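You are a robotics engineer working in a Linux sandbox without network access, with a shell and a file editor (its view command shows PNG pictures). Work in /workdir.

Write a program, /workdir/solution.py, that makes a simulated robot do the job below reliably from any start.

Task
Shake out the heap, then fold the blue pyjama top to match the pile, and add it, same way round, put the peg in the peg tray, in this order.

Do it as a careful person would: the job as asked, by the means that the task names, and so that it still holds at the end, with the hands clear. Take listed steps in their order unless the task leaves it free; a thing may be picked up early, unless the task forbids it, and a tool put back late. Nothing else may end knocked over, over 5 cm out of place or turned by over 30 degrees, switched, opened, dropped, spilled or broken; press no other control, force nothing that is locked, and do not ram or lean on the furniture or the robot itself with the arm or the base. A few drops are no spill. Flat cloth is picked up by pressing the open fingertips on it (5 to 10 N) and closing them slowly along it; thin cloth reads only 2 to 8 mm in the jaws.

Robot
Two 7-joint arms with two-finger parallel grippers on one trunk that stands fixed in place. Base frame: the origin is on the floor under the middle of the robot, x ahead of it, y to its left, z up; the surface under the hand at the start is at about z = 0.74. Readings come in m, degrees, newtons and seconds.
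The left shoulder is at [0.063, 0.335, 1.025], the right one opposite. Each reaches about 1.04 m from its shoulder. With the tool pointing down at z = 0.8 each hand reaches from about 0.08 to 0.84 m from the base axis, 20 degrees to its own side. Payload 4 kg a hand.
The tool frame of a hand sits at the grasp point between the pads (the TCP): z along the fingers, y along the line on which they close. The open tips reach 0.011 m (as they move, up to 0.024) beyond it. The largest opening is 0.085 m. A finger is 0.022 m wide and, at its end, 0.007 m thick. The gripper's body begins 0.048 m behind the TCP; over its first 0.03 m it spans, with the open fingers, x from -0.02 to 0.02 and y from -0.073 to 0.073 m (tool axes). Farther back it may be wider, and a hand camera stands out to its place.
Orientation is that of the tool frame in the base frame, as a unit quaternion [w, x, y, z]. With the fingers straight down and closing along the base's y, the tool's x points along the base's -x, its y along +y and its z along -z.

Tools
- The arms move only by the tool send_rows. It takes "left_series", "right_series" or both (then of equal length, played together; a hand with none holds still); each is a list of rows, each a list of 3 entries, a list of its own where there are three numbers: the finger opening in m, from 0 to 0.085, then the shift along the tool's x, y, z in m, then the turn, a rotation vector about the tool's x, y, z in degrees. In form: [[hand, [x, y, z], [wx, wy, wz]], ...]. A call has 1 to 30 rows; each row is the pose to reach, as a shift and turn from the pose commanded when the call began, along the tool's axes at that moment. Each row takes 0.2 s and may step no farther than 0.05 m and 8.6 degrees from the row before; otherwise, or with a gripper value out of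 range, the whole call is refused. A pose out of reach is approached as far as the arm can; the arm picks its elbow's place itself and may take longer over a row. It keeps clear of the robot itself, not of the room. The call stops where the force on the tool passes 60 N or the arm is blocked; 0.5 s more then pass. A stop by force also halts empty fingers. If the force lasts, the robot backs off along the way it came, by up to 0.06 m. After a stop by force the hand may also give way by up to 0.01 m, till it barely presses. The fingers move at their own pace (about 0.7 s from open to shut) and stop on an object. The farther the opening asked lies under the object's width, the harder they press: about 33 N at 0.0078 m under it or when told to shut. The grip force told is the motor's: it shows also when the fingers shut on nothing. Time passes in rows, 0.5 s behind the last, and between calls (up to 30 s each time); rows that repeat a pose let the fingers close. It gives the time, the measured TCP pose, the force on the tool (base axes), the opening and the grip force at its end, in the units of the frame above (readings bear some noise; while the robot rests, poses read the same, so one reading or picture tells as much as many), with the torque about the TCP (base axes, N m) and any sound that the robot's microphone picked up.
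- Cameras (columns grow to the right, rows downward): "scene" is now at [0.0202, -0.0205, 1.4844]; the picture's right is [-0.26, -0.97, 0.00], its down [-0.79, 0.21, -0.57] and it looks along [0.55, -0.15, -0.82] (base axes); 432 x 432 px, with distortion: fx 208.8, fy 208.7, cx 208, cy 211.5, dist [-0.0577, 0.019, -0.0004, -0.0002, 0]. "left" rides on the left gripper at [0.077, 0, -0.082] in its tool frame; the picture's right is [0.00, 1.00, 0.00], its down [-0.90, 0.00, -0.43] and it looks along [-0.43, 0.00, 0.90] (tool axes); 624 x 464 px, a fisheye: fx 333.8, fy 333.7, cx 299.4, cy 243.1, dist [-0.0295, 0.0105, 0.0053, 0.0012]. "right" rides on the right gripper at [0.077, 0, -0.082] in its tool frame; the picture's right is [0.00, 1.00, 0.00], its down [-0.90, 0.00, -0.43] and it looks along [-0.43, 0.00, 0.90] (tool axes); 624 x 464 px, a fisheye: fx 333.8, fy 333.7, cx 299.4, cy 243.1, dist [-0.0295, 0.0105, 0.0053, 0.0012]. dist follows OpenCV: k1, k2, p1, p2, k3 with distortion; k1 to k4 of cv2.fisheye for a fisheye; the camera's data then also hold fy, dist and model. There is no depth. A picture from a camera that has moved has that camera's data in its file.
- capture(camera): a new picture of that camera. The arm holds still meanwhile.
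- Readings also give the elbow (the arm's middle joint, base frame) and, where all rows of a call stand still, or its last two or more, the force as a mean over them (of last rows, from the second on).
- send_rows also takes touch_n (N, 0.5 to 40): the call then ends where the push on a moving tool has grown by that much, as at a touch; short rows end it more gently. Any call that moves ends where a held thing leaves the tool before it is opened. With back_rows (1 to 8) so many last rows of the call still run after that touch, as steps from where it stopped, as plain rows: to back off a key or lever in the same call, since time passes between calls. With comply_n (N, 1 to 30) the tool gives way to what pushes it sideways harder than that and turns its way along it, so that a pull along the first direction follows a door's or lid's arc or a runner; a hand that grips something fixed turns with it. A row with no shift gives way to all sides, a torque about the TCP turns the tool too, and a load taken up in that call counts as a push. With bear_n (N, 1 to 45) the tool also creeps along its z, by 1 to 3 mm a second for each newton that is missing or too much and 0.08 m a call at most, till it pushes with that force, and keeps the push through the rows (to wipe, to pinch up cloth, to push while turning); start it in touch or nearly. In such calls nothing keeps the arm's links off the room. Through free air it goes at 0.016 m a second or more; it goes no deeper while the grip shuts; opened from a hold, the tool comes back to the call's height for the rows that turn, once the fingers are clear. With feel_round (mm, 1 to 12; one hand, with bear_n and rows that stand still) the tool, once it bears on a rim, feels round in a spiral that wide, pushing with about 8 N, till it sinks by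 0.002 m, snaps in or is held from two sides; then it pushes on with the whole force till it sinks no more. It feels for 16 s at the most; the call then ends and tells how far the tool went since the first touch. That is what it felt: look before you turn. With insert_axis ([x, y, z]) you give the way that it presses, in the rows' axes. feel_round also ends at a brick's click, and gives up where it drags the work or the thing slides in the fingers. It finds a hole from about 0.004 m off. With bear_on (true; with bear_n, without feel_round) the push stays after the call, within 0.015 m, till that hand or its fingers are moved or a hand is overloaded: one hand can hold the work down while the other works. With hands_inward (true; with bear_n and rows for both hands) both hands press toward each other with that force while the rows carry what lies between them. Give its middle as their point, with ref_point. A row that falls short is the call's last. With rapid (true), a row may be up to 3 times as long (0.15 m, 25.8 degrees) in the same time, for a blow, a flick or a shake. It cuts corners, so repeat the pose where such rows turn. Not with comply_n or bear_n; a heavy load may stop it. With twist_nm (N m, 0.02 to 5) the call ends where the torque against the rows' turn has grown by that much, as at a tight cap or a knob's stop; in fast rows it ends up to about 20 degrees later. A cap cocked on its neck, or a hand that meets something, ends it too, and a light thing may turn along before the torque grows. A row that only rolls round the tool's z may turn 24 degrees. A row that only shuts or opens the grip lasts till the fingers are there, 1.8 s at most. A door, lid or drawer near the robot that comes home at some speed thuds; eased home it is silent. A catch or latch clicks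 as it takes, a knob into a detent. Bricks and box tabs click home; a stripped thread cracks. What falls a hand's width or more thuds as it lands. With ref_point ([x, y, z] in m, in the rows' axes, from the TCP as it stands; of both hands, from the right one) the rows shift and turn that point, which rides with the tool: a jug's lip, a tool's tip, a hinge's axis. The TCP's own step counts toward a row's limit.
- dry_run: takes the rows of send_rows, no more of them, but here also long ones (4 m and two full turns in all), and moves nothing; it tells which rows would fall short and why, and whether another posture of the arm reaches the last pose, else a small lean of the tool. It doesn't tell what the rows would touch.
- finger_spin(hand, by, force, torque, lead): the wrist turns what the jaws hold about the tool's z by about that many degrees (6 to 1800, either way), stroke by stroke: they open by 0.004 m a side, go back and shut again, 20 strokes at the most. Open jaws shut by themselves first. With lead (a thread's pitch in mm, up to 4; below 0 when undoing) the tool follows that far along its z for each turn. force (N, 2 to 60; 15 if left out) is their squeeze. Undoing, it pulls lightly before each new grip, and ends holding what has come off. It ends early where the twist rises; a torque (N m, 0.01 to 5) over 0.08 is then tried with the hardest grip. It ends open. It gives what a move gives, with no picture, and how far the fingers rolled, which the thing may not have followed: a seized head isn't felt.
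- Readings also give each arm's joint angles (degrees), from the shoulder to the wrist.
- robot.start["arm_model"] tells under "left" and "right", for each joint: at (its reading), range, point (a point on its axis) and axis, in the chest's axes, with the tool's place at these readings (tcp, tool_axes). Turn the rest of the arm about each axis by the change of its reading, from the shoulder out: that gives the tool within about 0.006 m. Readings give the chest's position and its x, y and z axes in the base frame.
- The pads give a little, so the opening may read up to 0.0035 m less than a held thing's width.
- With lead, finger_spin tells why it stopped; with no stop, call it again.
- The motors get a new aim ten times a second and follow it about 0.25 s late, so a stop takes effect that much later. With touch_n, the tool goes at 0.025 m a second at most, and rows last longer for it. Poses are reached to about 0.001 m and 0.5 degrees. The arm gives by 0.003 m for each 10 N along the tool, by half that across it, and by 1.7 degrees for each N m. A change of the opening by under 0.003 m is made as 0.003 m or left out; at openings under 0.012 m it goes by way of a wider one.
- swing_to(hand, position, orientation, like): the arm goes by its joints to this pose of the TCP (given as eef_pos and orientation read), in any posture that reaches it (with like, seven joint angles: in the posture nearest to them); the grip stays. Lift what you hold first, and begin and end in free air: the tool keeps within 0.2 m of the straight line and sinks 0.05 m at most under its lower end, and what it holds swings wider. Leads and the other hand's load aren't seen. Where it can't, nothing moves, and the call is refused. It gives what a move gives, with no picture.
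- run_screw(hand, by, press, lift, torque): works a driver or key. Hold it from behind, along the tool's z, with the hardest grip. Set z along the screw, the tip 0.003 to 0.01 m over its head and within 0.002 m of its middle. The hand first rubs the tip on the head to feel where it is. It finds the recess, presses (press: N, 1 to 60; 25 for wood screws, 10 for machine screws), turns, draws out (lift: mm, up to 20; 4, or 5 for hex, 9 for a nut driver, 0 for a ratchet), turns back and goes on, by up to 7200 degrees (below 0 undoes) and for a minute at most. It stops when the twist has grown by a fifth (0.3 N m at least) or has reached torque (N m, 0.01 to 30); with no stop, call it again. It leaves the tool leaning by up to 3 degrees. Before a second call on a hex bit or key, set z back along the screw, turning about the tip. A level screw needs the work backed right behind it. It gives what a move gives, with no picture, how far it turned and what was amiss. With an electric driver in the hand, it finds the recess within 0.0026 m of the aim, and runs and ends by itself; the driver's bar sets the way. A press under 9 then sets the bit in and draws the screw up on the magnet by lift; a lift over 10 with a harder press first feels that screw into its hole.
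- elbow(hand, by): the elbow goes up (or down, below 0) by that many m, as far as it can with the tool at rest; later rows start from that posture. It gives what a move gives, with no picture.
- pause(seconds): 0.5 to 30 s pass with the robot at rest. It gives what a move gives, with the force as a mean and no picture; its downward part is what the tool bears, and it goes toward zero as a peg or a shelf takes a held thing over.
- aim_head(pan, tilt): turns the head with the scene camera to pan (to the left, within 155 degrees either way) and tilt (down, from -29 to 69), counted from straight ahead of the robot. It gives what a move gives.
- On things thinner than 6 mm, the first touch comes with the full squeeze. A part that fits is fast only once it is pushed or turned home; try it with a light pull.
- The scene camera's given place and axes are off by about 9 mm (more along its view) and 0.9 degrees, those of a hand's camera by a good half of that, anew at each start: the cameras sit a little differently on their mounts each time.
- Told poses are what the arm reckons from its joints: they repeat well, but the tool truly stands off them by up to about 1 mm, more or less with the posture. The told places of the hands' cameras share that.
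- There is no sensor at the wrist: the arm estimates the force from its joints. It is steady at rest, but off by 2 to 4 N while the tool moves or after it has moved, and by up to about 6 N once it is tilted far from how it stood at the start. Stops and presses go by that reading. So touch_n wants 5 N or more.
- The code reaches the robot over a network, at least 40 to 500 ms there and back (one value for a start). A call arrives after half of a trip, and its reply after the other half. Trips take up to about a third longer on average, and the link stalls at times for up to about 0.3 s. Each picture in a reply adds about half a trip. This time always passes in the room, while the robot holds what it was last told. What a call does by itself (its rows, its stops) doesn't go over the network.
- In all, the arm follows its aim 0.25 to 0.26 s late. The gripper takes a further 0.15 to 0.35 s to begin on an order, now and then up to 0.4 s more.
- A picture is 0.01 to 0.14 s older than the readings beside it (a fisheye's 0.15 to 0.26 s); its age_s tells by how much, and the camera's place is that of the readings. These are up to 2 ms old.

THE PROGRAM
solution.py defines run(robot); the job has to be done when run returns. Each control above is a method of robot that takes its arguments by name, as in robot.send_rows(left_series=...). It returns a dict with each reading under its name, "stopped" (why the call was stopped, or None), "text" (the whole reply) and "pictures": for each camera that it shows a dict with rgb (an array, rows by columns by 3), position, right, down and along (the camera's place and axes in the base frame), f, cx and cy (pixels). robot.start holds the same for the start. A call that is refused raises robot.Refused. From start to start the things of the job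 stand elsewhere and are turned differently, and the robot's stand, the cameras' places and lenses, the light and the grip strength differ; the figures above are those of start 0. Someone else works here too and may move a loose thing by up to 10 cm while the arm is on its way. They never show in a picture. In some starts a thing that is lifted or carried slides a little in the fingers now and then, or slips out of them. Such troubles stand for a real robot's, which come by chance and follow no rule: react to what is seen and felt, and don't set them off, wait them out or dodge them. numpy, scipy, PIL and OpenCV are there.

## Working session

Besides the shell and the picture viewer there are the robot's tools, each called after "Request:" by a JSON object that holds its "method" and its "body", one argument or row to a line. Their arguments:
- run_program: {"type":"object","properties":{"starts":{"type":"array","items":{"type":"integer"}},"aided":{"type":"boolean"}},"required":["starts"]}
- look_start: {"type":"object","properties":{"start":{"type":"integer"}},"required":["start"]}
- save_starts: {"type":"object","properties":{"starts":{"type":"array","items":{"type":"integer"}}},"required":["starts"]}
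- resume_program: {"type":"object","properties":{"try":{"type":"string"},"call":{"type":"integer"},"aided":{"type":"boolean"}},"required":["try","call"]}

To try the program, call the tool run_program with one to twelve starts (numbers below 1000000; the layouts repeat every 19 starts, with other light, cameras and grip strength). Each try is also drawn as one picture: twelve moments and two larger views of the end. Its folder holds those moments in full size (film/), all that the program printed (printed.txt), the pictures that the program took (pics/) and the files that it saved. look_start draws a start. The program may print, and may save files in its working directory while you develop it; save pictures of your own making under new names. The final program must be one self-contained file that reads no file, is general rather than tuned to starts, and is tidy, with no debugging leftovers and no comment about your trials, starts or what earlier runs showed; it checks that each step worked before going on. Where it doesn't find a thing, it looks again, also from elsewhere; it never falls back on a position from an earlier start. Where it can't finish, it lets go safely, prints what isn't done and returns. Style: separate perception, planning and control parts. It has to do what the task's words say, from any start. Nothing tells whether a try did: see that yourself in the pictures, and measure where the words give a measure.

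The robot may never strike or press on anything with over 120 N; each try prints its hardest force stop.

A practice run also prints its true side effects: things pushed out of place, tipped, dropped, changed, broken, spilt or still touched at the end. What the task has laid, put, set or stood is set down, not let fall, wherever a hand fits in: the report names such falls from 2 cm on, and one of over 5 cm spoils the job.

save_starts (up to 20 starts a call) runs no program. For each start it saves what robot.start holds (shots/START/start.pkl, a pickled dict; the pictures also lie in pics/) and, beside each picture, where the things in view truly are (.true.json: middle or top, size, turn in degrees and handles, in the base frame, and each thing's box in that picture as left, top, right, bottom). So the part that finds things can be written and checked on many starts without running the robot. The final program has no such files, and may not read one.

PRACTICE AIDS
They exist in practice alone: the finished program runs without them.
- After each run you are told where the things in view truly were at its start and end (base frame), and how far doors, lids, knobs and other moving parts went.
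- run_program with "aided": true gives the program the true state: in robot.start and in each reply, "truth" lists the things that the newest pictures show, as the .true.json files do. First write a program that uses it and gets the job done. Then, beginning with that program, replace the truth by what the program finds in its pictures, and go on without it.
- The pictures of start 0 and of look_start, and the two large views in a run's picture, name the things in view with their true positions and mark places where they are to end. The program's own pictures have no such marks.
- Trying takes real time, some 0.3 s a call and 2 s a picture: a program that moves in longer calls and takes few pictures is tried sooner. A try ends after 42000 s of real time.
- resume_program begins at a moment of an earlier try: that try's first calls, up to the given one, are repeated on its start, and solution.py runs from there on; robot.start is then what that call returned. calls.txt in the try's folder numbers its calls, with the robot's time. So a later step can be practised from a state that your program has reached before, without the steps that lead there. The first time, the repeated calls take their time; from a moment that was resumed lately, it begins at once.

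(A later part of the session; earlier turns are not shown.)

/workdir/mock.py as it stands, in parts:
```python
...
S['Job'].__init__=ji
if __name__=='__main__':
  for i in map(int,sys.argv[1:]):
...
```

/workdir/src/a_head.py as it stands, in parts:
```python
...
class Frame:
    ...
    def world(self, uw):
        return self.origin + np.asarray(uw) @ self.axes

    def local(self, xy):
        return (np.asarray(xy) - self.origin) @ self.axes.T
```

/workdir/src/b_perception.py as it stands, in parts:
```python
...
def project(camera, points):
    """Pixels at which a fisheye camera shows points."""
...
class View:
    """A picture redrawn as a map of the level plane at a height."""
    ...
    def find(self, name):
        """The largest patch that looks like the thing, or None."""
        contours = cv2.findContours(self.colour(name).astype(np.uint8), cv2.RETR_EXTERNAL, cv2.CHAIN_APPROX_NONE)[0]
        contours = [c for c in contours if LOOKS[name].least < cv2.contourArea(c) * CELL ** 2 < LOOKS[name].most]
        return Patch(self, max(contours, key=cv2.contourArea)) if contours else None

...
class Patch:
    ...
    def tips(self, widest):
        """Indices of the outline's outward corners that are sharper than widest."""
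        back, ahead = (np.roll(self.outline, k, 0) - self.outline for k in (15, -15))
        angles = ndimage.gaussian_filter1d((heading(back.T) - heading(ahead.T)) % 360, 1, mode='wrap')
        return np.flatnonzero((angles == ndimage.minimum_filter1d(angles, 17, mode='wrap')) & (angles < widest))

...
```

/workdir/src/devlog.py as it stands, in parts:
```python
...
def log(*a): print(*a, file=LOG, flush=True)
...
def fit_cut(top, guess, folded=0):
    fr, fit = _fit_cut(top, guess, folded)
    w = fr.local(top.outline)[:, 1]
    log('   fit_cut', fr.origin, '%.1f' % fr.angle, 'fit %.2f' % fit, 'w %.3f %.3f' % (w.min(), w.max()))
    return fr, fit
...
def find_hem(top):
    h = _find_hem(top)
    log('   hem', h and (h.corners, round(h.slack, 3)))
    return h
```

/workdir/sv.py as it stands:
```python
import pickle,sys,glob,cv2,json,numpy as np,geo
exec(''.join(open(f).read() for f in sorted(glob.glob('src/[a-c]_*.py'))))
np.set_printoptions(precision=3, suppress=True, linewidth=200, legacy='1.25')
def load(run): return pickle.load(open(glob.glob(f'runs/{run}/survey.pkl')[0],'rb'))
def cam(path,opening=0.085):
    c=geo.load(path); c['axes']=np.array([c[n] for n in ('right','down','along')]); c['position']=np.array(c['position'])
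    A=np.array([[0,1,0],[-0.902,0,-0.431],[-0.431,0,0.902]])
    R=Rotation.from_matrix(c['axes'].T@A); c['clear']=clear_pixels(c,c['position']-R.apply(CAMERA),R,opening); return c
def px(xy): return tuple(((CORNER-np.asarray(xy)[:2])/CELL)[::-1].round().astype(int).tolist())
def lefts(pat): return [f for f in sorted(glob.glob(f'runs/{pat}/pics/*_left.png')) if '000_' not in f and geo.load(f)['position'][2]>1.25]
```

View /workdir/view/a.png

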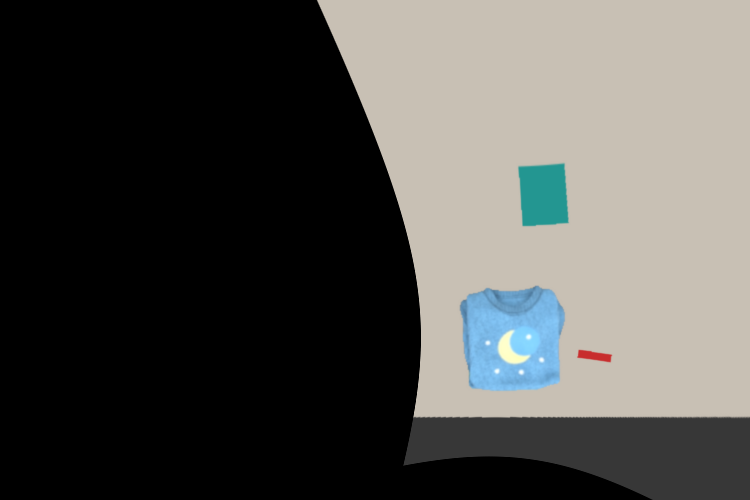

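```bash
cd /workdir && ls runs/018_start0 | head -50; ls runs/018_start0/pics | head -80 | tr '\n' ' '; grep -n 'cap ' runs/018_start0/log.txt | cut -c1-330 | tail -28
```

```text
calls.txt
film
film.png
log.txt
look_01_pile.jpg
look_01_pile.pkl
look_02_pile.jpg
look_02_pile.pkl
look_03_top.jpg
look_03_top.pkl
look_04_top.jpg
look_04_top.pkl
look_05_top.jpg
look_05_top.pkl
look_06_top.jpg
look_06_top.pkl
look_07_top.jpg
look_07_top.pkl
look_08_top.jpg
look_08_top.pkl
look_09_top.jpg
look_09_top.pkl
look_10_top.jpg
look_10_top.pkl
look_11_top.jpg
look_11_top.pkl
look_12_top.jpg
look_12_top.pkl
look_13_top.jpg
look_13_top.pkl
look_14_top.jpg
look_14_top.pkl
look_15_top.jpg
look_15_top.pkl
look_16_top.jpg
look_16_top.pkl
look_17_top.jpg
look_17_top.pkl
look_18_top.jpg
look_18_top.pkl
look_19_top.jpg
look_19_top.pkl
look_20_top.jpg
look_20_top.pkl
look_21_top.jpg
look_21_top.pkl
look_22_top.jpg
look_22_top.pkl
pics
printed.txt
000_left.json 000_left.png 000_right.json 000_right.png 000_scene.json 000_scene.png 004_right.json 004_right.png 006_right.json 006_right.png 009_right.json 009_right.png 012_right.json 012_right.png 015_right.json 015_right.png 017_right.json 017_right.png 021_left.json 021_left.png 024_left.json 024_left.png 026_left.json 026_left.png 029_left.json 029_left.png 032_left.json 032_left.png 034_left.json 034_left.png 037_left.json 037_left.png 054_left.json 054_left.png 070_left.json 070_left.png 090_left.json 090_left.png 092_left.json 092_left.png 111_left.json 111_left.png 125_left.json 125_left.png 143_left.json 143_left.png 145_left.json 145_left.png 159_left.json 159_left.png 176_left.json 176_left.png 178_left.json 178_left.png 195_left.json 195_left.png 210_left.json 210_left.png 226_left.json 226_left.png 229_left.json 229_left.png 244_left.json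 244_left.png 260_left.json 260_left.png 276_left.json 276_left.png 278_left.json 278_left.png 293_left.json 293_left.png 308_left.json 308_left.png 323_left.json 323_left.png 22:#18 cap left {"top_z": 0.851, "own_corners": [[0.526, 0.105, 0.741], [0.454, 0.097, 0.741], [0.398, 0.199, 0.741], [0.502, 0.024, 0.741]], "lies_open": 0.2, "neck": [0.363, 0.123, 0.745]}
24:#20 cap left {"top_z": 0.851, "own_corners": [[0.526, 0.105, 0.741], [0.454, 0.097, 0.741], [0.398, 0.199, 0.741], [0.502, 0.024, 0.741]], "lies_open": 0.2, "neck": [0.363, 0.123, 0.745]}
26:#22 cap left {"top_z": 0.851, "own_corners": [[0.526, 0.105, 0.741], [0.454, 0.097, 0.741], [0.398, 0.199, 0.741], [0.502, 0.024, 0.741]], "lies_open": 0.2, "neck": [0.363, 0.123, 0.745]}
28:#24 cap left {"top_z": 0.851, "own_corners": [[0.526, 0.105, 0.741], [0.454, 0.097, 0.741], [0.398, 0.199, 0.741], [0.502, 0.024, 0.741]], "lies_open": 0.2, "neck": [0.363, 0.123, 0.745]}
30:#26 cap left {"top_z": 0.851, "own_corners": [[0.526, 0.105, 0.741], [0.454, 0.097, 0.741], [0.398, 0.199, 0.741], [0.502, 0.024, 0.741]], "lies_open": 0.2, "neck": [0.363, 0.123, 0.745]}
34:#28 cap left {"top_z": 0.851, "own_corners": [[0.526, 0.105, 0.741], [0.454, 0.097, 0.741], [0.398, 0.199, 0.741], [0.502, 0.024, 0.741]], "lies_open": 0.2, "neck": [0.363, 0.123, 0.745]}
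52:#40 cap left {"top_z": 0.786, "own_corners": [[0.488, -0.083, 0.746], [0.637, 0.079, 0.742], [0.611, -0.032, 0.741], [0.273, 0.021, 0.75]], "lies_open": 0.38, "neck": [0.385, 0.013, 0.742]}
70:#52 cap left {"top_z": 0.788, "own_corners": [[0.467, 0.044, 0.772], [0.276, 0.073, 0.753], [0.565, 0.136, 0.741], [0.568, -0.004, 0.745]], "lies_open": 0.34, "neck": [0.645, -0.007, 0.742]}
92:#67 cap left {"top_z": 0.78, "own_corners": [[0.437, 0.249, 0.742], [0.291, 0.283, 0.747], [0.392, 0.002, 0.745], [0.508, -0.066, 0.741]], "lies_open": 0.63, "neck": [0.276, -0.142, 0.754]}
94:#69 cap left {"top_z": 0.78, "own_corners": [[0.437, 0.249, 0.742], [0.291, 0.283, 0.747], [0.392, 0.002, 0.745], [0.508, -0.066, 0.741]], "lies_open": 0.63, "neck": [0.276, -0.142, 0.754]}
116:#84 cap left {"top_z": 0.788, "own_corners": [[0.244, 0.163, 0.742], [0.246, 0.001, 0.755], [0.596, 0.018, 0.761], [0.534, 0.196, 0.741]], "lies_open": 0.57, "neck": [0.52, 0.0, 0.742]}
134:#96 cap left {"top_z": 0.776, "own_corners": [[0.597, 0.021, 0.742], [0.559, 0.039, 0.75], [0.289, 0.093, 0.741], [0.628, 0.004, 0.763]], "lies_open": 0.41, "neck": [0.382, -0.054, 0.747]}
156:#111 cap left {"top_z": 0.786, "own_corners": [[0.325, -0.159, 0.753], [0.4, -0.005, 0.742], [0.335, 0.294, 0.75], [0.311, -0.069, 0.76]], "lies_open": 0.42, "neck": [0.208, 0.164, 0.742]}
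158:#113 cap left {"top_z": 0.786, "own_corners": [[0.325, -0.159, 0.753], [0.4, -0.005, 0.742], [0.335, 0.294, 0.75], [0.311, -0.069, 0.76]], "lies_open": 0.42, "neck": [0.208, 0.164, 0.742]}
176:#125 cap left {"top_z": 0.786, "own_corners": [[0.274, 0.011, 0.759], [0.445, -0.001, 0.741], [0.598, 0.0, 0.741], [0.559, 0.162, 0.746]], "lies_open": 0.4, "neck": [0.646, 0.032, 0.75]}
198:#140 cap left {"top_z": 0.772, "own_corners": [[0.282, -0.154, 0.769], [0.458, -0.065, 0.754], [0.465, 0.246, 0.744], [0.381, 0.046, 0.741]], "lies_open": 0.63, "neck": [0.308, 0.23, 0.742]}
200:#142 cap left {"top_z": 0.772, "own_corners": [[0.282, -0.154, 0.769], [0.458, -0.065, 0.754], [0.465, 0.246, 0.744], [0.381, 0.046, 0.741]], "lies_open": 0.63, "neck": [0.308, 0.23, 0.742]}
222:#157 cap left {"top_z": 0.788, "own_corners": [[0.614, 0.055, 0.746], [0.595, 0.181, 0.748], [0.239, 0.165, 0.745], [0.519, -0.061, 0.741]], "lies_open": 0.59, "neck": [0.321, 0.005, 0.743]}
243:#170 cap left {"top_z": 0.788, "own_corners": [[0.683, 0.108, 0.746], [0.52, 0.076, 0.742], [0.266, 0.032, 0.743], [0.615, -0.02, 0.742]], "lies_open": 0.4, "neck": [0.454, 0.003, 0.742]}
265:#185 cap left {"top_z": 0.767, "own_corners": [[0.258, 0.3, 0.75], [0.329, 0.129, 0.742], [0.269, -0.162, 0.745], [0.57, 0.171, 0.745]], "lies_open": 0.75, "neck": [0.474, -0.069, 0.742]}
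267:#187 cap left {"top_z": 0.767, "own_corners": [[0.258, 0.3, 0.75], [0.329, 0.129, 0.742], [0.269, -0.162, 0.745], [0.57, 0.171, 0.745]], "lies_open": 0.75, "neck": [0.474, -0.069, 0.742]}
288:#201 cap left {"top_z": 0.776, "own_corners": [[0.701, -0.156, 0.75], [0.517, -0.173, 0.742], [0.309, 0.033, 0.75], [0.69, 0.212, 0.762]], "lies_open": 0.81, "neck": [0.483, 0.205, 0.742]}
309:#215 cap left {"top_z": 0.781, "own_corners": [[0.67, -0.052, 0.762], [0.679, 0.131, 0.745], [0.38, 0.164, 0.755], [0.488, -0.097, 0.742]], "lies_open": 0.72, "neck": [0.34, 0.024, 0.742]}
331:#230 cap left {"top_z": 0.781, "own_corners": [[0.509, 0.221, 0.751], [0.288, 0.264, 0.748], [0.278, -0.002, 0.76], [0.552, 0.011, 0.741]], "lies_open": 0.77, "neck": [0.383, -0.095, 0.742]}
333:#232 cap left {"top_z": 0.781, "own_corners": [[0.509, 0.221, 0.751], [0.288, 0.264, 0.748], [0.278, -0.002, 0.76], [0.552, 0.011, 0.741]], "lies_open": 0.77, "neck": [0.383, -0.095, 0.742]}
354:#246 cap left {"top_z": 0.779, "own_corners": [[0.702, 0.146, 0.743], [0.684, -0.08, 0.756], [0.483, -0.096, 0.741], [0.419, 0.158, 0.746]], "lies_open": 0.67, "neck": [0.356, -0.03, 0.753]}
375:#260 cap left {"top_z": 0.779, "own_corners": [[0.717, 0.151, 0.743], [0.686, -0.077, 0.756], [0.49, -0.085, 0.741], [0.42, 0.173, 0.749]], "lies_open": 0.68, "neck": [0.373, -0.005, 0.753]}
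396:#274 cap left {"top_z": 0.775, "own_corners": [[0.719, 0.144, 0.747], [0.695, -0.085, 0.758], [0.469, -0.073, 0.741], [0.417, 0.19, 0.755]], "lies_open": 0.73, "neck": [0.349, 0.054, 0.753]}
```

```bash
cd /workdir && python3 looks.py 018_ 5 13 && cp view/a.png view/b.png && python3 looks.py 018_ 14 22
```

```text
12 (1200, 2120, 3)
12 (1200, 2120, 3)
```

View /workdir/view/b.png

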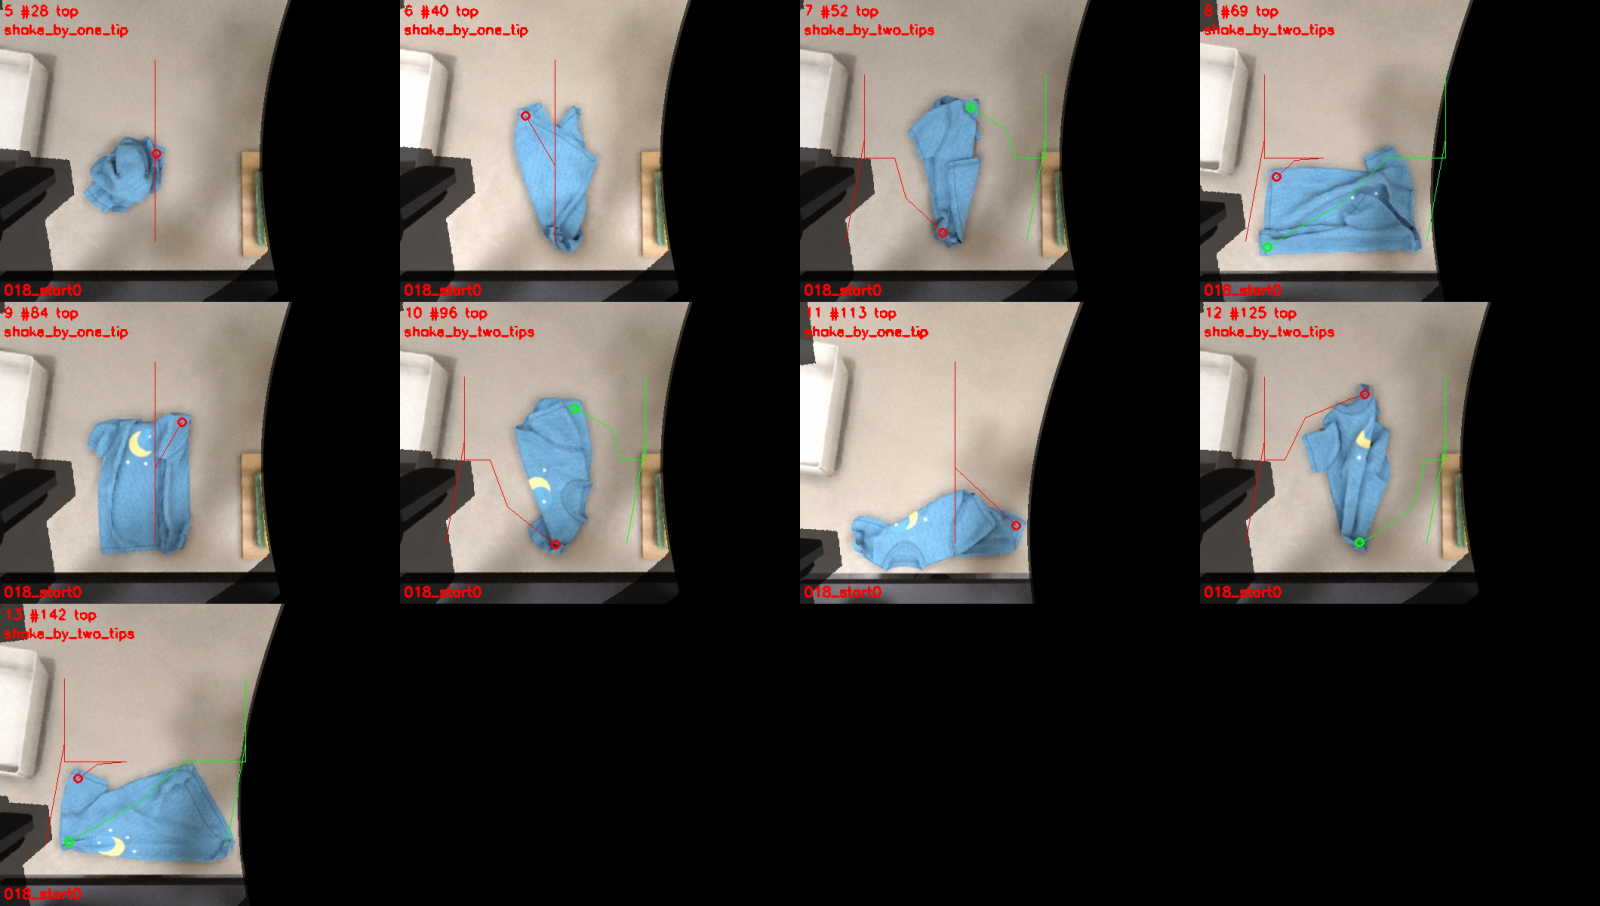

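View /workdir/view/a.png

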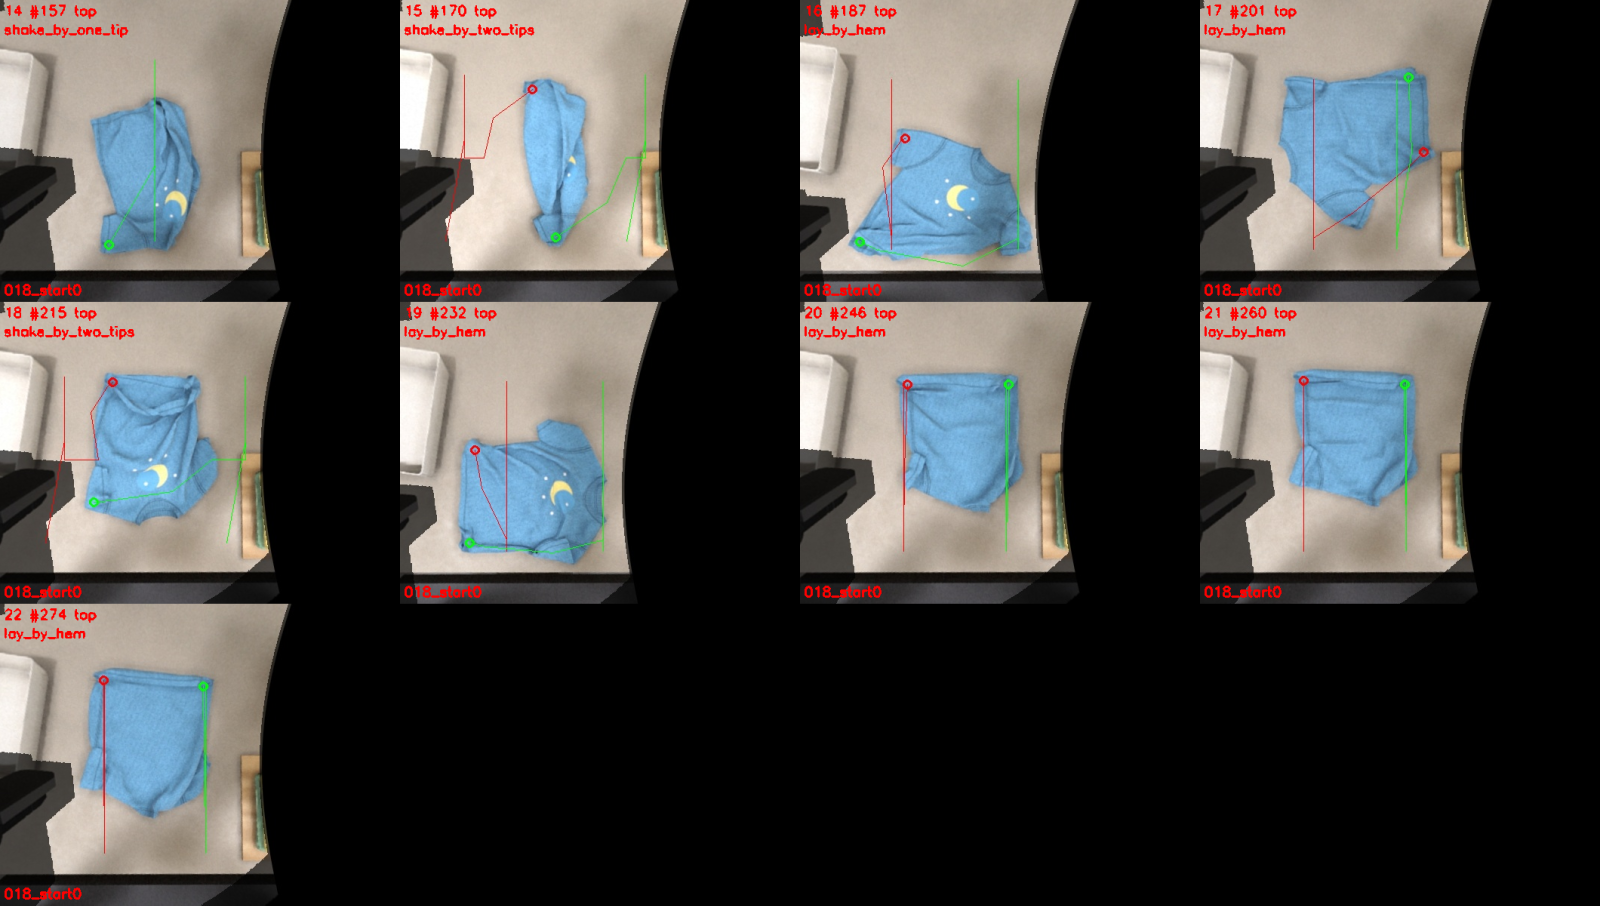

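```bash
cd /workdir && grep -h -o 'own_corners.*' runs/013_start0/log.txt runs/006_start0/log.txt 2>/dev/null | cut -c1-220 | uniq | head -20; ls runs; which gcc g++ cc clang tcc; python3 -c "import numba" ; python3 -c "import torch"; pip list 2>/dev/null | head -40; nproc; free -g
```

```text
own_corners": [[0.703, 0.248, 0.75], [0.697, -0.043, 0.742], [0.397, -0.051, 0.741], [0.404, 0.273, 0.741]], "lies_open": 0.9, "neck": [0.278, 0.114, 0.742]}
own_corners": [[0.624, 0.253, 0.75], [0.614, -0.057, 0.744], [0.291, -0.079, 0.741], [0.309, 0.292, 0.741]], "lies_open": 0.91, "neck": [0.209, 0.118, 0.742]}
own_corners": [[0.632, 0.238, 0.751], [0.617, 0.041, 0.766], [0.303, 0.073, 0.749], [0.314, 0.294, 0.741]], "lies_open": 0.74, "neck": [0.205, 0.117, 0.742]}
own_corners": [[0.63, 0.185, 0.77], [0.622, 0.057, 0.765], [0.307, 0.076, 0.749], [0.312, 0.149, 0.758]], "lies_open": 0.55, "neck": [0.209, 0.122, 0.742]}
own_corners": [[0.187, 0.214, 0.748], [0.183, 0.063, 0.749], [0.314, 0.075, 0.749], [0.318, 0.143, 0.754]], "lies_open": 0.29, "neck": [0.214, 0.117, 0.742]}
own_corners": [[0.456, -0.223, 0.83], [0.481, -0.403, 0.82], [0.503, -0.372, 0.925], [0.497, -0.298, 0.926]], "lies_open": 0.1, "neck": [0.511, -0.328, 0.826]}
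own_corners": [[0.458, -0.22, 0.786], [0.468, -0.413, 0.799], [0.379, -0.375, 0.81], [0.384, -0.307, 0.806]], "lies_open": 0.28, "neck": [0.481, -0.331, 0.791]}
own_corners": [[0.458, -0.22, 0.785], [0.469, -0.414, 0.798], [0.381, -0.374, 0.811], [0.385, -0.308, 0.806]], "lies_open": 0.29, "neck": [0.482, -0.332, 0.791]}
own_corners": [[0.526, 0.105, 0.741], [0.454, 0.097, 0.741], [0.398, 0.199, 0.741], [0.502, 0.024, 0.741]], "lies_open": 0.2, "neck": [0.363, 0.123, 0.745]}
own_corners": [[0.694, 0.021, 0.742], [0.542, 0.19, 0.751], [0.244, 0.106, 0.741], [0.669, 0.152, 0.741]], "lies_open": 0.39, "neck": [0.467, 0.163, 0.741]}
own_corners": [[0.561, 0.253, 0.913], [0.588, -0.052, 0.908], [0.547, -0.134, 1.165], [0.565, 0.325, 1.169]], "lies_open": 0.14, "neck": [0.548, 0.093, 1.094]}
own_corners": [[0.561, 0.252, 0.913], [0.588, -0.052, 0.908], [0.548, -0.134, 1.166], [0.565, 0.325, 1.169]], "lies_open": 0.14, "neck": [0.549, 0.093, 1.094]}
own_corners": [[0.522, 0.248, 0.744], [0.54, -0.055, 0.745], [0.246, -0.132, 0.743], [0.264, 0.322, 0.742]], "lies_open": 0.7, "neck": [0.33, 0.088, 0.741]}
002_start1
003_start0
004_start0
004_start1
004_start4
005_start1
006_start0
006_start1
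006_start13
006_start17
006_start5
006_start7
007_start0
008_start5
009_start0
010_start0
011_start0
012_start0
013_start0
015_start15
016_start0
016_start1
016_start11
016_start17
016_start18
016_start4
016_start6
016_start9
017_start1
017_start11
017_start17
017_start19
017_start23
017_start28
017_start37
017_start6
018_start0
2
               total        used        free      shared  buff/cache   available
Mem:               3           0           3           0           0           3
Swap:              0           0           0which: no gcc in (/usr/local/sbin:/usr/local/bin:/usr/sbin:/usr/bin:/sbin:/bin)
which: no g++ in (/usr/local/sbin:/usr/local/bin:/usr/sbin:/usr/bin:/sbin:/bin)
which: no cc in (/usr/local/sbin:/usr/local/bin:/usr/sbin:/usr/bin:/sbin:/bin)
which: no clang in (/usr/local/sbin:/usr/local/bin:/usr/sbin:/usr/bin:/sbin:/bin)
which: no tcc in (/usr/local/sbin:/usr/local/bin:/usr/sbin:/usr/bin:/sbin:/bin)
Traceback (most recent call last):
  File "<string>", line 1, in <module>
    import numba
ModuleNotFoundError: No module named 'numba'
Traceback (most recent call last):
  File "<string>", line 1, in <module>
    import torch
ModuleNotFoundError: No module named 'torch'
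```

```bash
cd /workdir && cat > big.py <<'EOF'
"""big.py RUN n n n...: enlarged looks with truth corners -> view/a.png"""
import sys, glob, cv2, numpy as np, pickle, re, json
import sv
def truth_of(d, n):
    last = None
    for l in open(d + '/log.txt'):
        if ' cap ' in l and '{' in l: last = json.loads(l[l.index('{'):])
        if l.startswith('LOOK %d ' % n): return last
def fine(cam, mid, cell=0.001, size=520, h=0.008):
    xy = mid + (size / 2 - np.indices((size, size)).transpose(1, 2, 0)) * cell
    px = sv.project(cam, np.dstack([xy, np.full((size, size), 0.74 + h)])).astype(np.float32)
    return cv2.remap(cam['rgb'], px, None, cv2.INTER_CUBIC)
if __name__ == '__main__':
    d = glob.glob('runs/' + sys.argv[1] + '*')[0]; ims = []
    for n in map(int, sys.argv[2:]):
        cam = pickle.load(open(glob.glob(d + '/look_%02d_*.pkl' % n)[0], 'rb'))
        p = sv.View(cam, 0.004).find('top'); mid = (p.outline.min(0) + p.outline.max(0)) / 2
        im = np.ascontiguousarray(fine(cam, mid)[..., ::-1]); im = np.clip((im.astype(float) - 40) * 1.35, 0, 255).astype(np.uint8)
        t = truth_of(d, n)
        if t:
            for c, name in zip(t['own_corners'] + [t['neck']], ['H', 'H', 's', 's', 'n']):
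                q = tuple(int(v) for v in (260 - (np.array(c[:2]) - mid) / 0.001)[::-1]); cv2.circle(im, q, 3, (0, 0, 255), -1); cv2.putText(im, '%s%d' % (name, round((c[2] - 0.74) * 1000)), (q[0] + 4, q[1] - 4), 0, 0.45, (0, 0, 200), 1)
        cv2.putText(im, str(n), (5, 20), 0, 0.7, (0, 0, 255), 2); ims.append(im)
    while len(ims) % 3: ims.append(ims[0] * 0)
    cv2.imwrite('view/a.png', np.vstack([np.hstack(ims[i:i + 3]) for i in range(0, len(ims), 3)]))
EOF
python3 big.py 018_ 6 7 8 9 13 16 17 19 20
```

```text
(no output)
```

View /workdir/view/a.png

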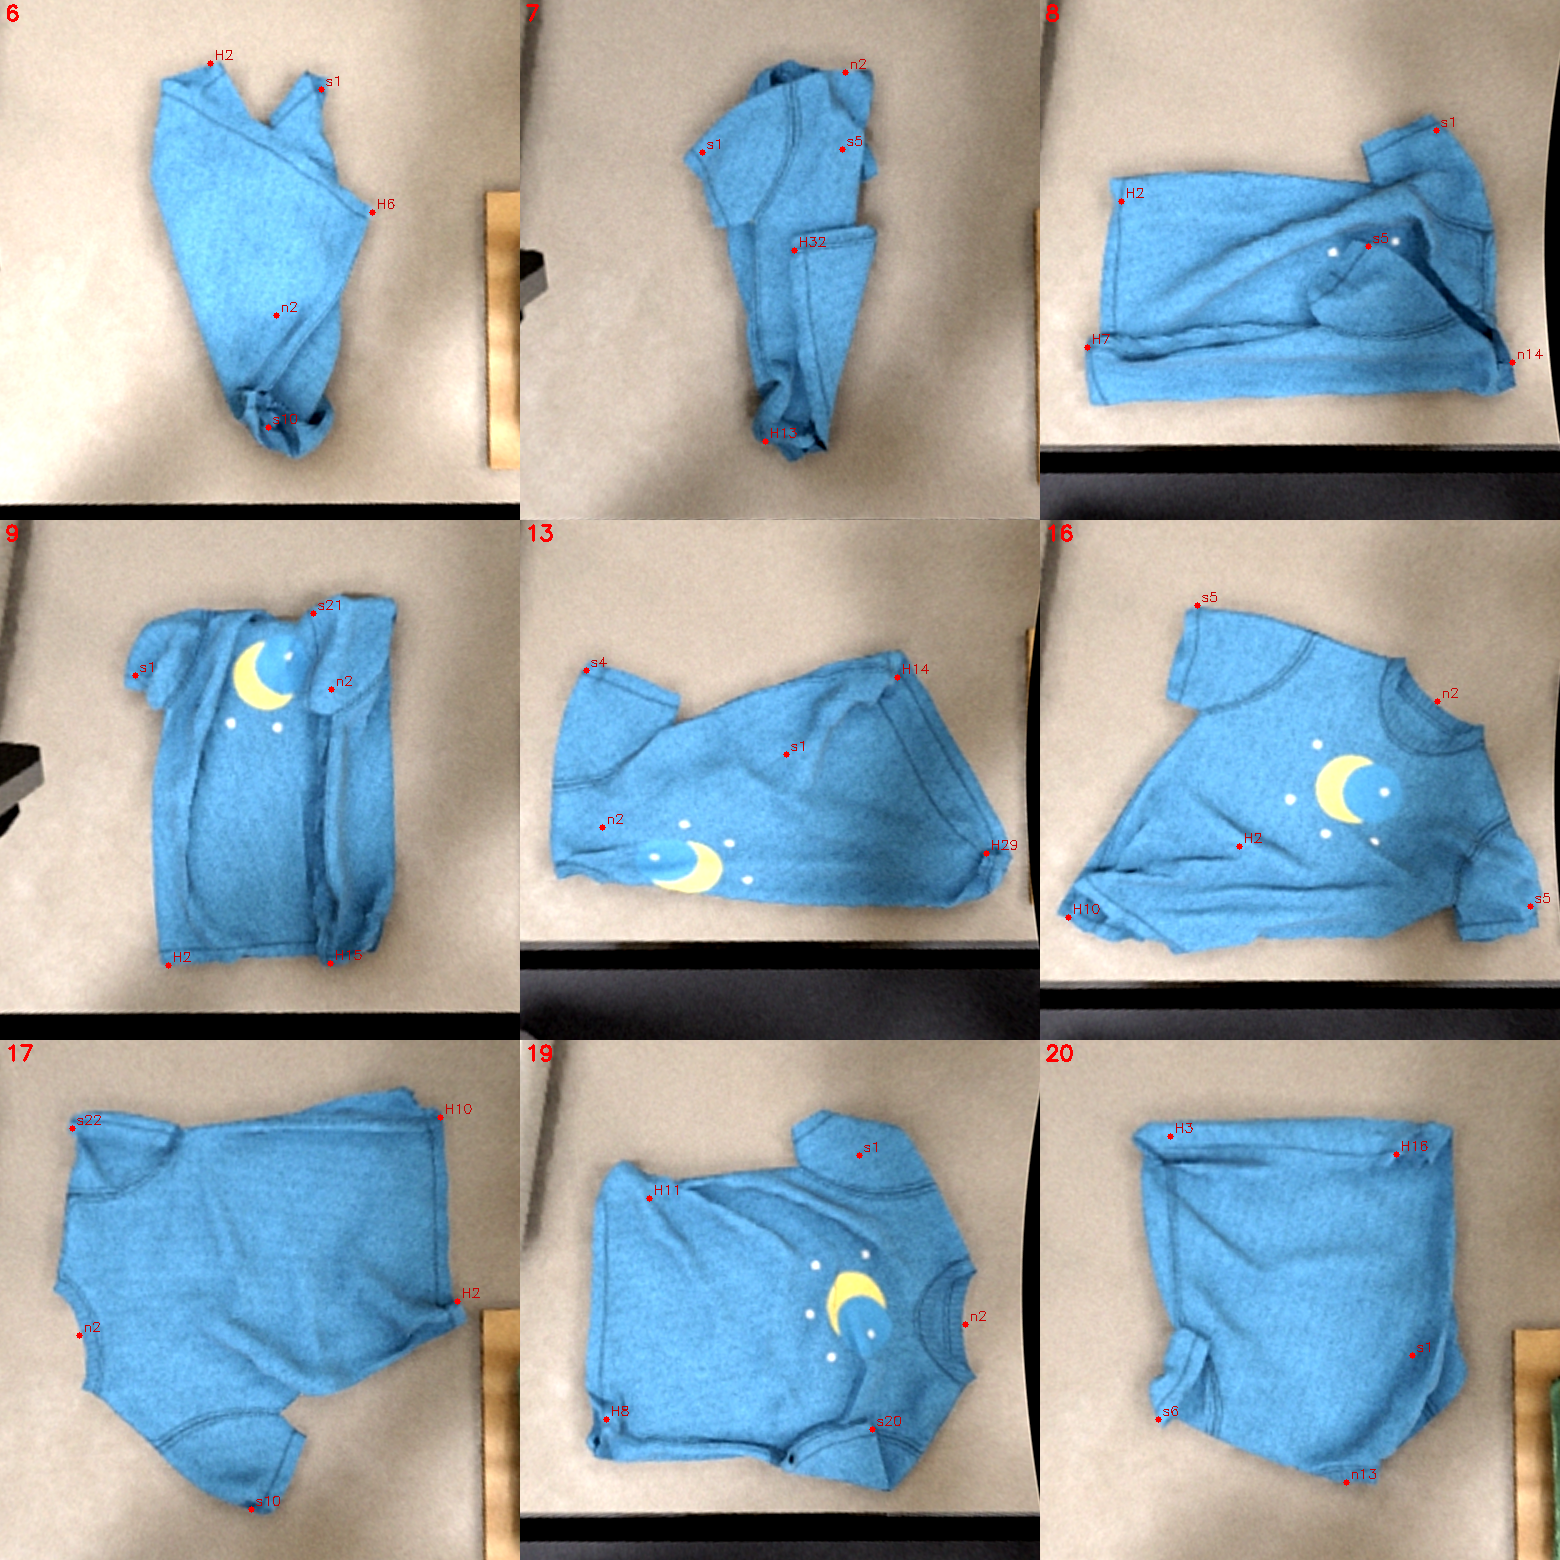

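```bash
cd /workdir && awk '/^=== shake_by_two_tips \(after call 125/,/^=== shake_by_two_tips \(after call 142/' runs/018_start0/log.txt | grep '^#' | cut -c1-135; awk '/^=== lay_by_hem \(after call 232/,/^=== lay_by_hem \(after call 246/' runs/018_start0/log.txt | grep '^#' | cut -c1-135; grep -E 'bear_n' runs/018_start0/log.txt | sed -E 's/ f\[[^]]*\]//g; s/ q\[[^]]*\]//g' | cut -c1-120; cat sv.py; cat t5.py | head -30
```

```text
#126 rows1 2s t=416.1 | L p[0.512,0.11,1.23] f[-0.2,1.8,0.3] w0.0357 q[14,12,-14,64,2,82,64] | R p[0.436,-0.46,1.146] f[0.0,2.7,-0.1] w
#127 swing_to 2s t=418.7 | L p[0.663,0.011,0.946] f[0.8,3.0,-0.9] w0.0357 q[21,49,-4,52,-9,69,72] | R p[0.436,-0.46,1.146] f[-0.1,2.7,0
#128 swing_to 10s t=432.2 | L p[0.663,0.012,0.946] f[0.3,3.1,-1.2] w0.0357 q[21,49,-4,52,-9,69,72] | R p[0.272,0.022,0.946] f[0.2,0.2,-
#129 rows6 7s t=434.4 | L p[0.666,0.01,0.776] f[-0.4,3.2,0.1] w0.0357 q[21,64,-4,52,-8,61,73] | R p[0.269,0.023,0.776] f[-1.6,0.4,-1.7]
#130 rows4 bear_n 57s t=438.5 | L p[0.666,0.007,0.768] f[-1.5,3.1,5.8] w0.0021 q[21,64,-5,52,-8,60,73] | R p[0.272,0.021,0.768] f[1.6,2
#131 rows17 53s t=443.0 | L p[0.488,0.217,1.264] f[-2.6,-0.3,-2.5] w0.0021 q[26,13,14,52,-1,104,-13] | R p[0.488,-0.161,1.263] f[0.3,2.
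#132 rows11 touch_n 33s t=445.9 | L p[0.487,0.257,1.265] f[-2.3,-2.0,-1.5] w0.0021 q[21,12,15,54,-2,103,-7] | R p[0.488,-0.2,1.264] f[-
#133 rows8 rapid 33s t=449.4 | L p[0.488,0.257,1.265] f[-0.5,-1.3,-1.8] w0.0021 q[20,12,13,54,-1,103,-7] | R p[0.487,-0.2,1.265] f[-0.1
#134 rows19 47s t=454.0 | L p[0.281,0.307,0.779] f[-1.6,-4.8,1.1] w0.0021 q[14,33,10,131,-9,34,4] | R p[0.276,-0.145,0.778] f[1.1,2.3,-
#135 rows1 12s t=455.4 | L p[0.281,0.307,0.78] f[-2.1,-1.6,0.8] w0.0318 q[14,33,10,131,-9,34,4] | R p[0.275,-0.146,0.777] f[-0.5,-0.2,-
#136 rows5 9s t=457.9 | L p[0.273,0.308,0.947] f[-0.8,1.5,-1.4] w0.0318 q[21,-8,12,134,4,51,-12] | R p[0.268,-0.15,0.947] f[1.0,1.9,-2.
#137 swing_to 6s t=465.8 | L p[0.273,0.307,0.948] f[-1.5,0.6,-1.1] w0.0318 q[21,-8,12,134,4,51,-12] | R p[0.436,-0.46,1.146] f[1.7,3.3,
#138 swing_to 4s t=470.6 | L p[0.513,0.11,1.23] f[-0.9,2.2,-1.1] w0.0318 q[15,12,-14,64,2,82,65] | R p[0.436,-0.46,1.146] f[0.7,2.5,-1.
#139 rows1 1s t=472.2 | L p[0.513,0.11,1.23] f[-1.1,2.2,-1.0] w0.0851 q[15,12,-13,64,2,82,65] | R p[0.436,-0.46,1.146] f[0.7,2.6,-1.6] 
#140 cap left {"top_z": 0.772, "own_corners": [[0.282, -0.154, 0.769], [0.458, -0.065, 0.754], [0.465, 0.246, 0.744], [0.381, 0.046, 0.
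#141 swing_to 1s t=474.5 | L p[0.4,0.17,1.231] f[-1.2,1.3,-0.3] w0.0851 q[9,-7,-11,83,-5,81,71] | R p[0.436,-0.46,1.146] f[0.7,2.6,-1.8
#142 cap left {"top_z": 0.772, "own_corners": [[0.282, -0.154, 0.769], [0.458, -0.065, 0.754], [0.465, 0.246, 0.744], [0.381, 0.046, 0.
#233 rows1 2s t=819.5 | L p[0.445,0.212,1.23] f[-2.1,0.6,-1.9] w0.0301 q[4,-2,-7,80,-8,81,81] | R p[0.437,-0.46,1.146] f[0.9,2.1,-1.8] 
#234 swing_to 4s t=824.6 | L p[0.523,0.242,0.94] f[-2.5,0.8,-0.2] w0.0301 q[-6,39,-29,77,15,80,162] | R p[0.437,-0.46,1.146] f[0.8,3.3,
#235 swing_to 8s t=834.7 | L p[0.523,0.242,0.941] f[-1.6,1.3,0.5] w0.0301 q[-6,39,-29,77,15,80,162] | R p[0.263,0.252,0.942] f[0.4,1.7,
#236 rows6 7s t=836.9 | L p[0.522,0.242,0.771] f[-1.7,-1.1,1.5] w0.0301 q[-4,52,-24,87,20,58,159] | R p[0.264,0.252,0.771] f[-0.6,2.0,-
#237 rows4 bear_n 118s t=844.7 | L p[0.522,0.242,0.769] f[-1.3,-0.6,7.8] w0.0038 q[-4,52,-24,87,21,57,158] | R p[0.266,0.257,0.769] f[-
#238 rows17 60s t=849.3 | L p[0.28,0.163,1.264] f[-1.9,2.5,0.5] w0.0035 q[-7,-6,-26,72,-15,110,68] | R p[0.285,-0.108,1.262] f[-0.2,2.4
#239 rows8 rapid 26s t=851.7 | L p[0.28,0.164,1.264] f[0.0,-0.8,-2.3] w0.0035 q[-6,-6,-25,72,-15,110,68] | R p[0.285,-0.108,1.261] f[1.
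#240 rows16 59s t=856.5 | L p[0.698,0.163,0.776] f[-1.2,1.6,0.7] w0.0035 q[2,63,-17,55,3,61,80] | R p[0.701,-0.109,0.778] f[1.7,1.4,-0.
#241 rows1 25s t=858.8 | L p[0.699,0.163,0.775] f[-1.1,2.0,0.6] w0.0315 q[2,63,-17,55,3,61,80] | R p[0.701,-0.108,0.778] f[1.8,1.1,-0.7
#242 rows5 12s t=860.6 | L p[0.699,0.163,0.948] f[-1.5,0.6,0.0] w0.0315 q[2,51,-18,48,2,77,78] | R p[0.699,-0.109,0.947] f[-0.1,2.5,-0.
#243 swing_to 3s t=864.5 | L p[0.698,0.163,0.948] f[-1.8,1.6,1.2] w0.0315 q[2,51,-18,48,2,77,79] | R p[0.436,-0.46,1.146] f[-1.1,2.4,-2
#244 swing_to 2s t=867.2 | L p[0.512,0.11,1.231] f[-2.3,1.1,-0.2] w0.0315 q[12,12,-17,64,3,82,64] | R p[0.436,-0.46,1.146] f[-1.7,1.6,-
#245 rows1 1s t=869.0 | L p[0.513,0.11,1.231] f[-2.2,0.9,-1.3] w0.0847 q[12,12,-17,64,3,82,64] | R p[0.436,-0.46,1.146] f[-1.5,1.4,-1.8
#246 cap left {"top_z": 0.779, "own_corners": [[0.702, 0.146, 0.743], [0.684, -0.08, 0.756], [0.483, -0.096, 0.741], [0.419, 0.158, 0.7
#32 rows4 bear_n 96s t=103.7 | L p[0.506,0.027,0.769] w0.0049 | R p[0.437,-0.46,1.146] w0.0851
#44 rows4 bear_n 144s t=139.2 | L p[0.605,0.106,0.768] w0.0024 | R p[0.436,-0.46,1.146] w0.0851
#57 rows4 bear_n 159s t=190.1 | L p[0.294,0.058,0.769] w0.0035 | R p[0.628,-0.013,0.768] w0.0059
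#74 rows4 bear_n 154s t=251.7 | L p[0.442,0.242,0.768] w0.0066 | R p[0.257,0.262,0.769] w0.0066
#88 rows4 bear_n 43s t=293.3 | L p[0.592,-0.041,0.772] w0.0035 | R p[0.436,-0.459,1.146] w0.0325
#101 rows4 bear_n 117s t=341.6 | L p[0.268,0.024,0.77] w0.0066 | R p[0.629,-0.023,0.767] w0.0038
#117 rows4 bear_n 26s t=391.4 | L p[0.318,-0.132,0.767] w0.0028 | R p[0.436,-0.46,1.146] w0.0315
#130 rows4 bear_n 57s t=438.5 | L p[0.666,0.007,0.768] w0.0021 | R p[0.272,0.021,0.768] w0.0059
#147 rows4 bear_n 43s t=495.3 | L p[0.449,0.236,0.768] w0.0032 | R p[0.28,0.259,0.769] w0.0035
#162 rows4 bear_n 79s t=549.6 | L p[0.436,0.46,1.146] w0.0847 | R p[0.262,0.153,0.766] w0.0021
#175 rows4 bear_n 111s t=609.5 | L p[0.673,0.09,0.769] w0.0063 | R p[0.283,0.033,0.768] w0.0063
#192 rows4 bear_n 93s t=676.1 | L p[0.549,0.162,0.768] w0.0035 | R p[0.276,0.281,0.767] w0.0035
#206 rows4 bear_n 97s t=728.6 | L p[0.503,-0.154,0.769] w0.0056 | R p[0.704,-0.11,0.769] w0.0059
#220 rows4 bear_n 103s t=785.2 | L p[0.698,0.145,0.769] w0.0056 | R p[0.38,0.19,0.769] w0.0049
#237 rows4 bear_n 118s t=844.7 | L p[0.522,0.242,0.769] w0.0038 | R p[0.266,0.257,0.769] w0.0046
#251 rows4 bear_n 100s t=887.9 | L p[0.692,0.159,0.769] w0.0077 | R p[0.694,-0.116,0.767] w0.0066
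#265 rows4 bear_n 98s t=931.6 | L p[0.704,0.167,0.768] w0.0063 | R p[0.696,-0.104,0.769] w0.0038
#279 rows4 bear_n 105s t=974.8 | L p[0.709,0.168,0.768] w0.0066 | R p[0.694,-0.1,0.768] w0.0073
import pickle,sys,glob,cv2,json,numpy as np,geo
exec(''.join(open(f).read() for f in sorted(glob.glob('src/[a-c]_*.py'))))
np.set_printoptions(precision=3, suppress=True, linewidth=200, legacy='1.25')
def load(run): return pickle.load(open(glob.glob(f'runs/{run}/survey.pkl')[0],'rb'))
def cam(path,opening=0.085):
    c=geo.load(path); c['axes']=np.array([c[n] for n in ('right','down','along')]); c['position']=np.array(c['position'])
    A=np.array([[0,1,0],[-0.902,0,-0.431],[-0.431,0,0.902]])
    R=Rotation.from_matrix(c['axes'].T@A); c['clear']=clear_pixels(c,c['position']-R.apply(CAMERA),R,opening); return c
def px(xy): return tuple(((CORNER-np.asarray(xy)[:2])/CELL)[::-1].round().astype(int).tolist())
def lefts(pat): return [f for f in sorted(glob.glob(f'runs/{pat}/pics/*_left.png')) if '000_' not in f and geo.load(f)['position'][2]>1.25]
from sv import *
ims=[]
for f in sorted(glob.glob('runs/01[57]*/survey.pkl')):
    d=pickle.load(open(f,'rb')); T=d['truth']; y=T['folded yellow pyjama top']
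    el=mount_error([d[k] for k in ('lt','la','lb')],'top'); er=mount_error([d[k] for k in ('r0','rc','ra','rb')],'pile')
    P=[View(remounted(d[k],er),0.04).find('pile') for k in ('rb','rc')]; h=outline_height(*P)
    pile=read_pile(View(remounted(d['rb'],er),h).find('pile'))
    v=View(remounted(d['lt'],el),0.004); top=v.find('top'); x0=np.median(v.table_edge()[:,0])
    o=[]
    for n,t in (('peg','peg'),('tray','peg tray')):
        p=View(remounted(d['r0'],er),LOOKS[n].height).find(n)
        if p and p.whole: fr,sz=p.rectangle(); o+=[n,((fr.origin-T[t]['centre'][:2])*1000).round(1),round(wrapped(fr.angle-T[t]['yaw']-90*(n=='tray'),180),1),sz]
    print(f.split('/')[1],(el*1000).round(),(er*1000).round(),'x0 %.4f heap %.4f h %.4f'%(x0,top.area,h),((pile.frame.origin-y['centre'][:2])*1000).round(1),round(wrapped(pile.frame.angle-y['yaw']-90),1),pile.size,*o)
    im=v.rgb.copy(); im[v.sharp_outlines()]=(255,0,0)
    for i in top.tips(120): cv2.circle(im,px(top.inside(top.outline[i],0.045)),3,(0,255,0),-1)
    ims.append(cv2.resize(im[50:470,:500],None,fx=.7,fy=.7,interpolation=cv2.INTER_AREA))
cv2.imwrite('view/a.png',geo.grid(ims,5)[...,::-1])
for f in lefts('00[6789]*')+lefts('01[0-3]*'):
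    v=View(cam(f),0.004); top=v.find('top'); hem=find_hem(top)
    if hem: fr,q=fit_cut(top,hem.frame)
    print(f[5:].replace('/pics',''),top.whole,top.shows_print(),'area %.3f'%top.area,hem and '%s %.0f slack %.3f fit %.2f %.1f'%(hem.frame.origin,hem.frame.angle,hem.slack,q,fr.angle))
```

```bash
cd /workdir && cat > flat.py <<'EOF'
import sv, cv2, numpy as np
ims=[]
for f in ('runs/013_start0/pics/055_left.png','runs/006_start0/pics/033_left.png'):
    cam=sv.cam(f); p=sv.View(cam,0.004).find('top'); fr,fit=sv.fit_cut(p,sv.find_hem(p).frame)
    n=760; c=0.0007
    uw=np.dstack(np.meshgrid((0.48-np.arange(n)*c),(0.266-np.arange(n)*c),indexing='ij'))
    xy=fr.world(uw); px=sv.project(cam,np.dstack([xy,np.full((n,n),0.744)])).astype(np.float32)
    im=np.ascontiguousarray(cv2.remap(cam['rgb'],px,None,cv2.INTER_CUBIC)[...,::-1]); im=np.clip((im.astype(float)-40)*1.35,0,255).astype(np.uint8)
    for u in np.arange(0,0.47,0.05):
        for w in np.arange(-0.25,0.26,0.05): cv2.circle(im,(int((0.266-w)/c),int((0.48-u)/c)),2,(0,0,255),-1)
    ims.append(im)
    print(np.round(fr.local(p.outline[p.tips(140)]),3).tolist())
cv2.imwrite('view/a.png',np.hstack(ims))
EOF
python3 flat.py
```

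```text
[[0.001, -0.145], [0.437, -0.053], [0.44, 0.053], [0.274, 0.194], [0.002, 0.149]]
[[0.028, -0.157], [0.277, -0.236], [0.312, -0.233], [0.32, 0.24], [0.257, 0.198], [0.015, 0.155]]
```

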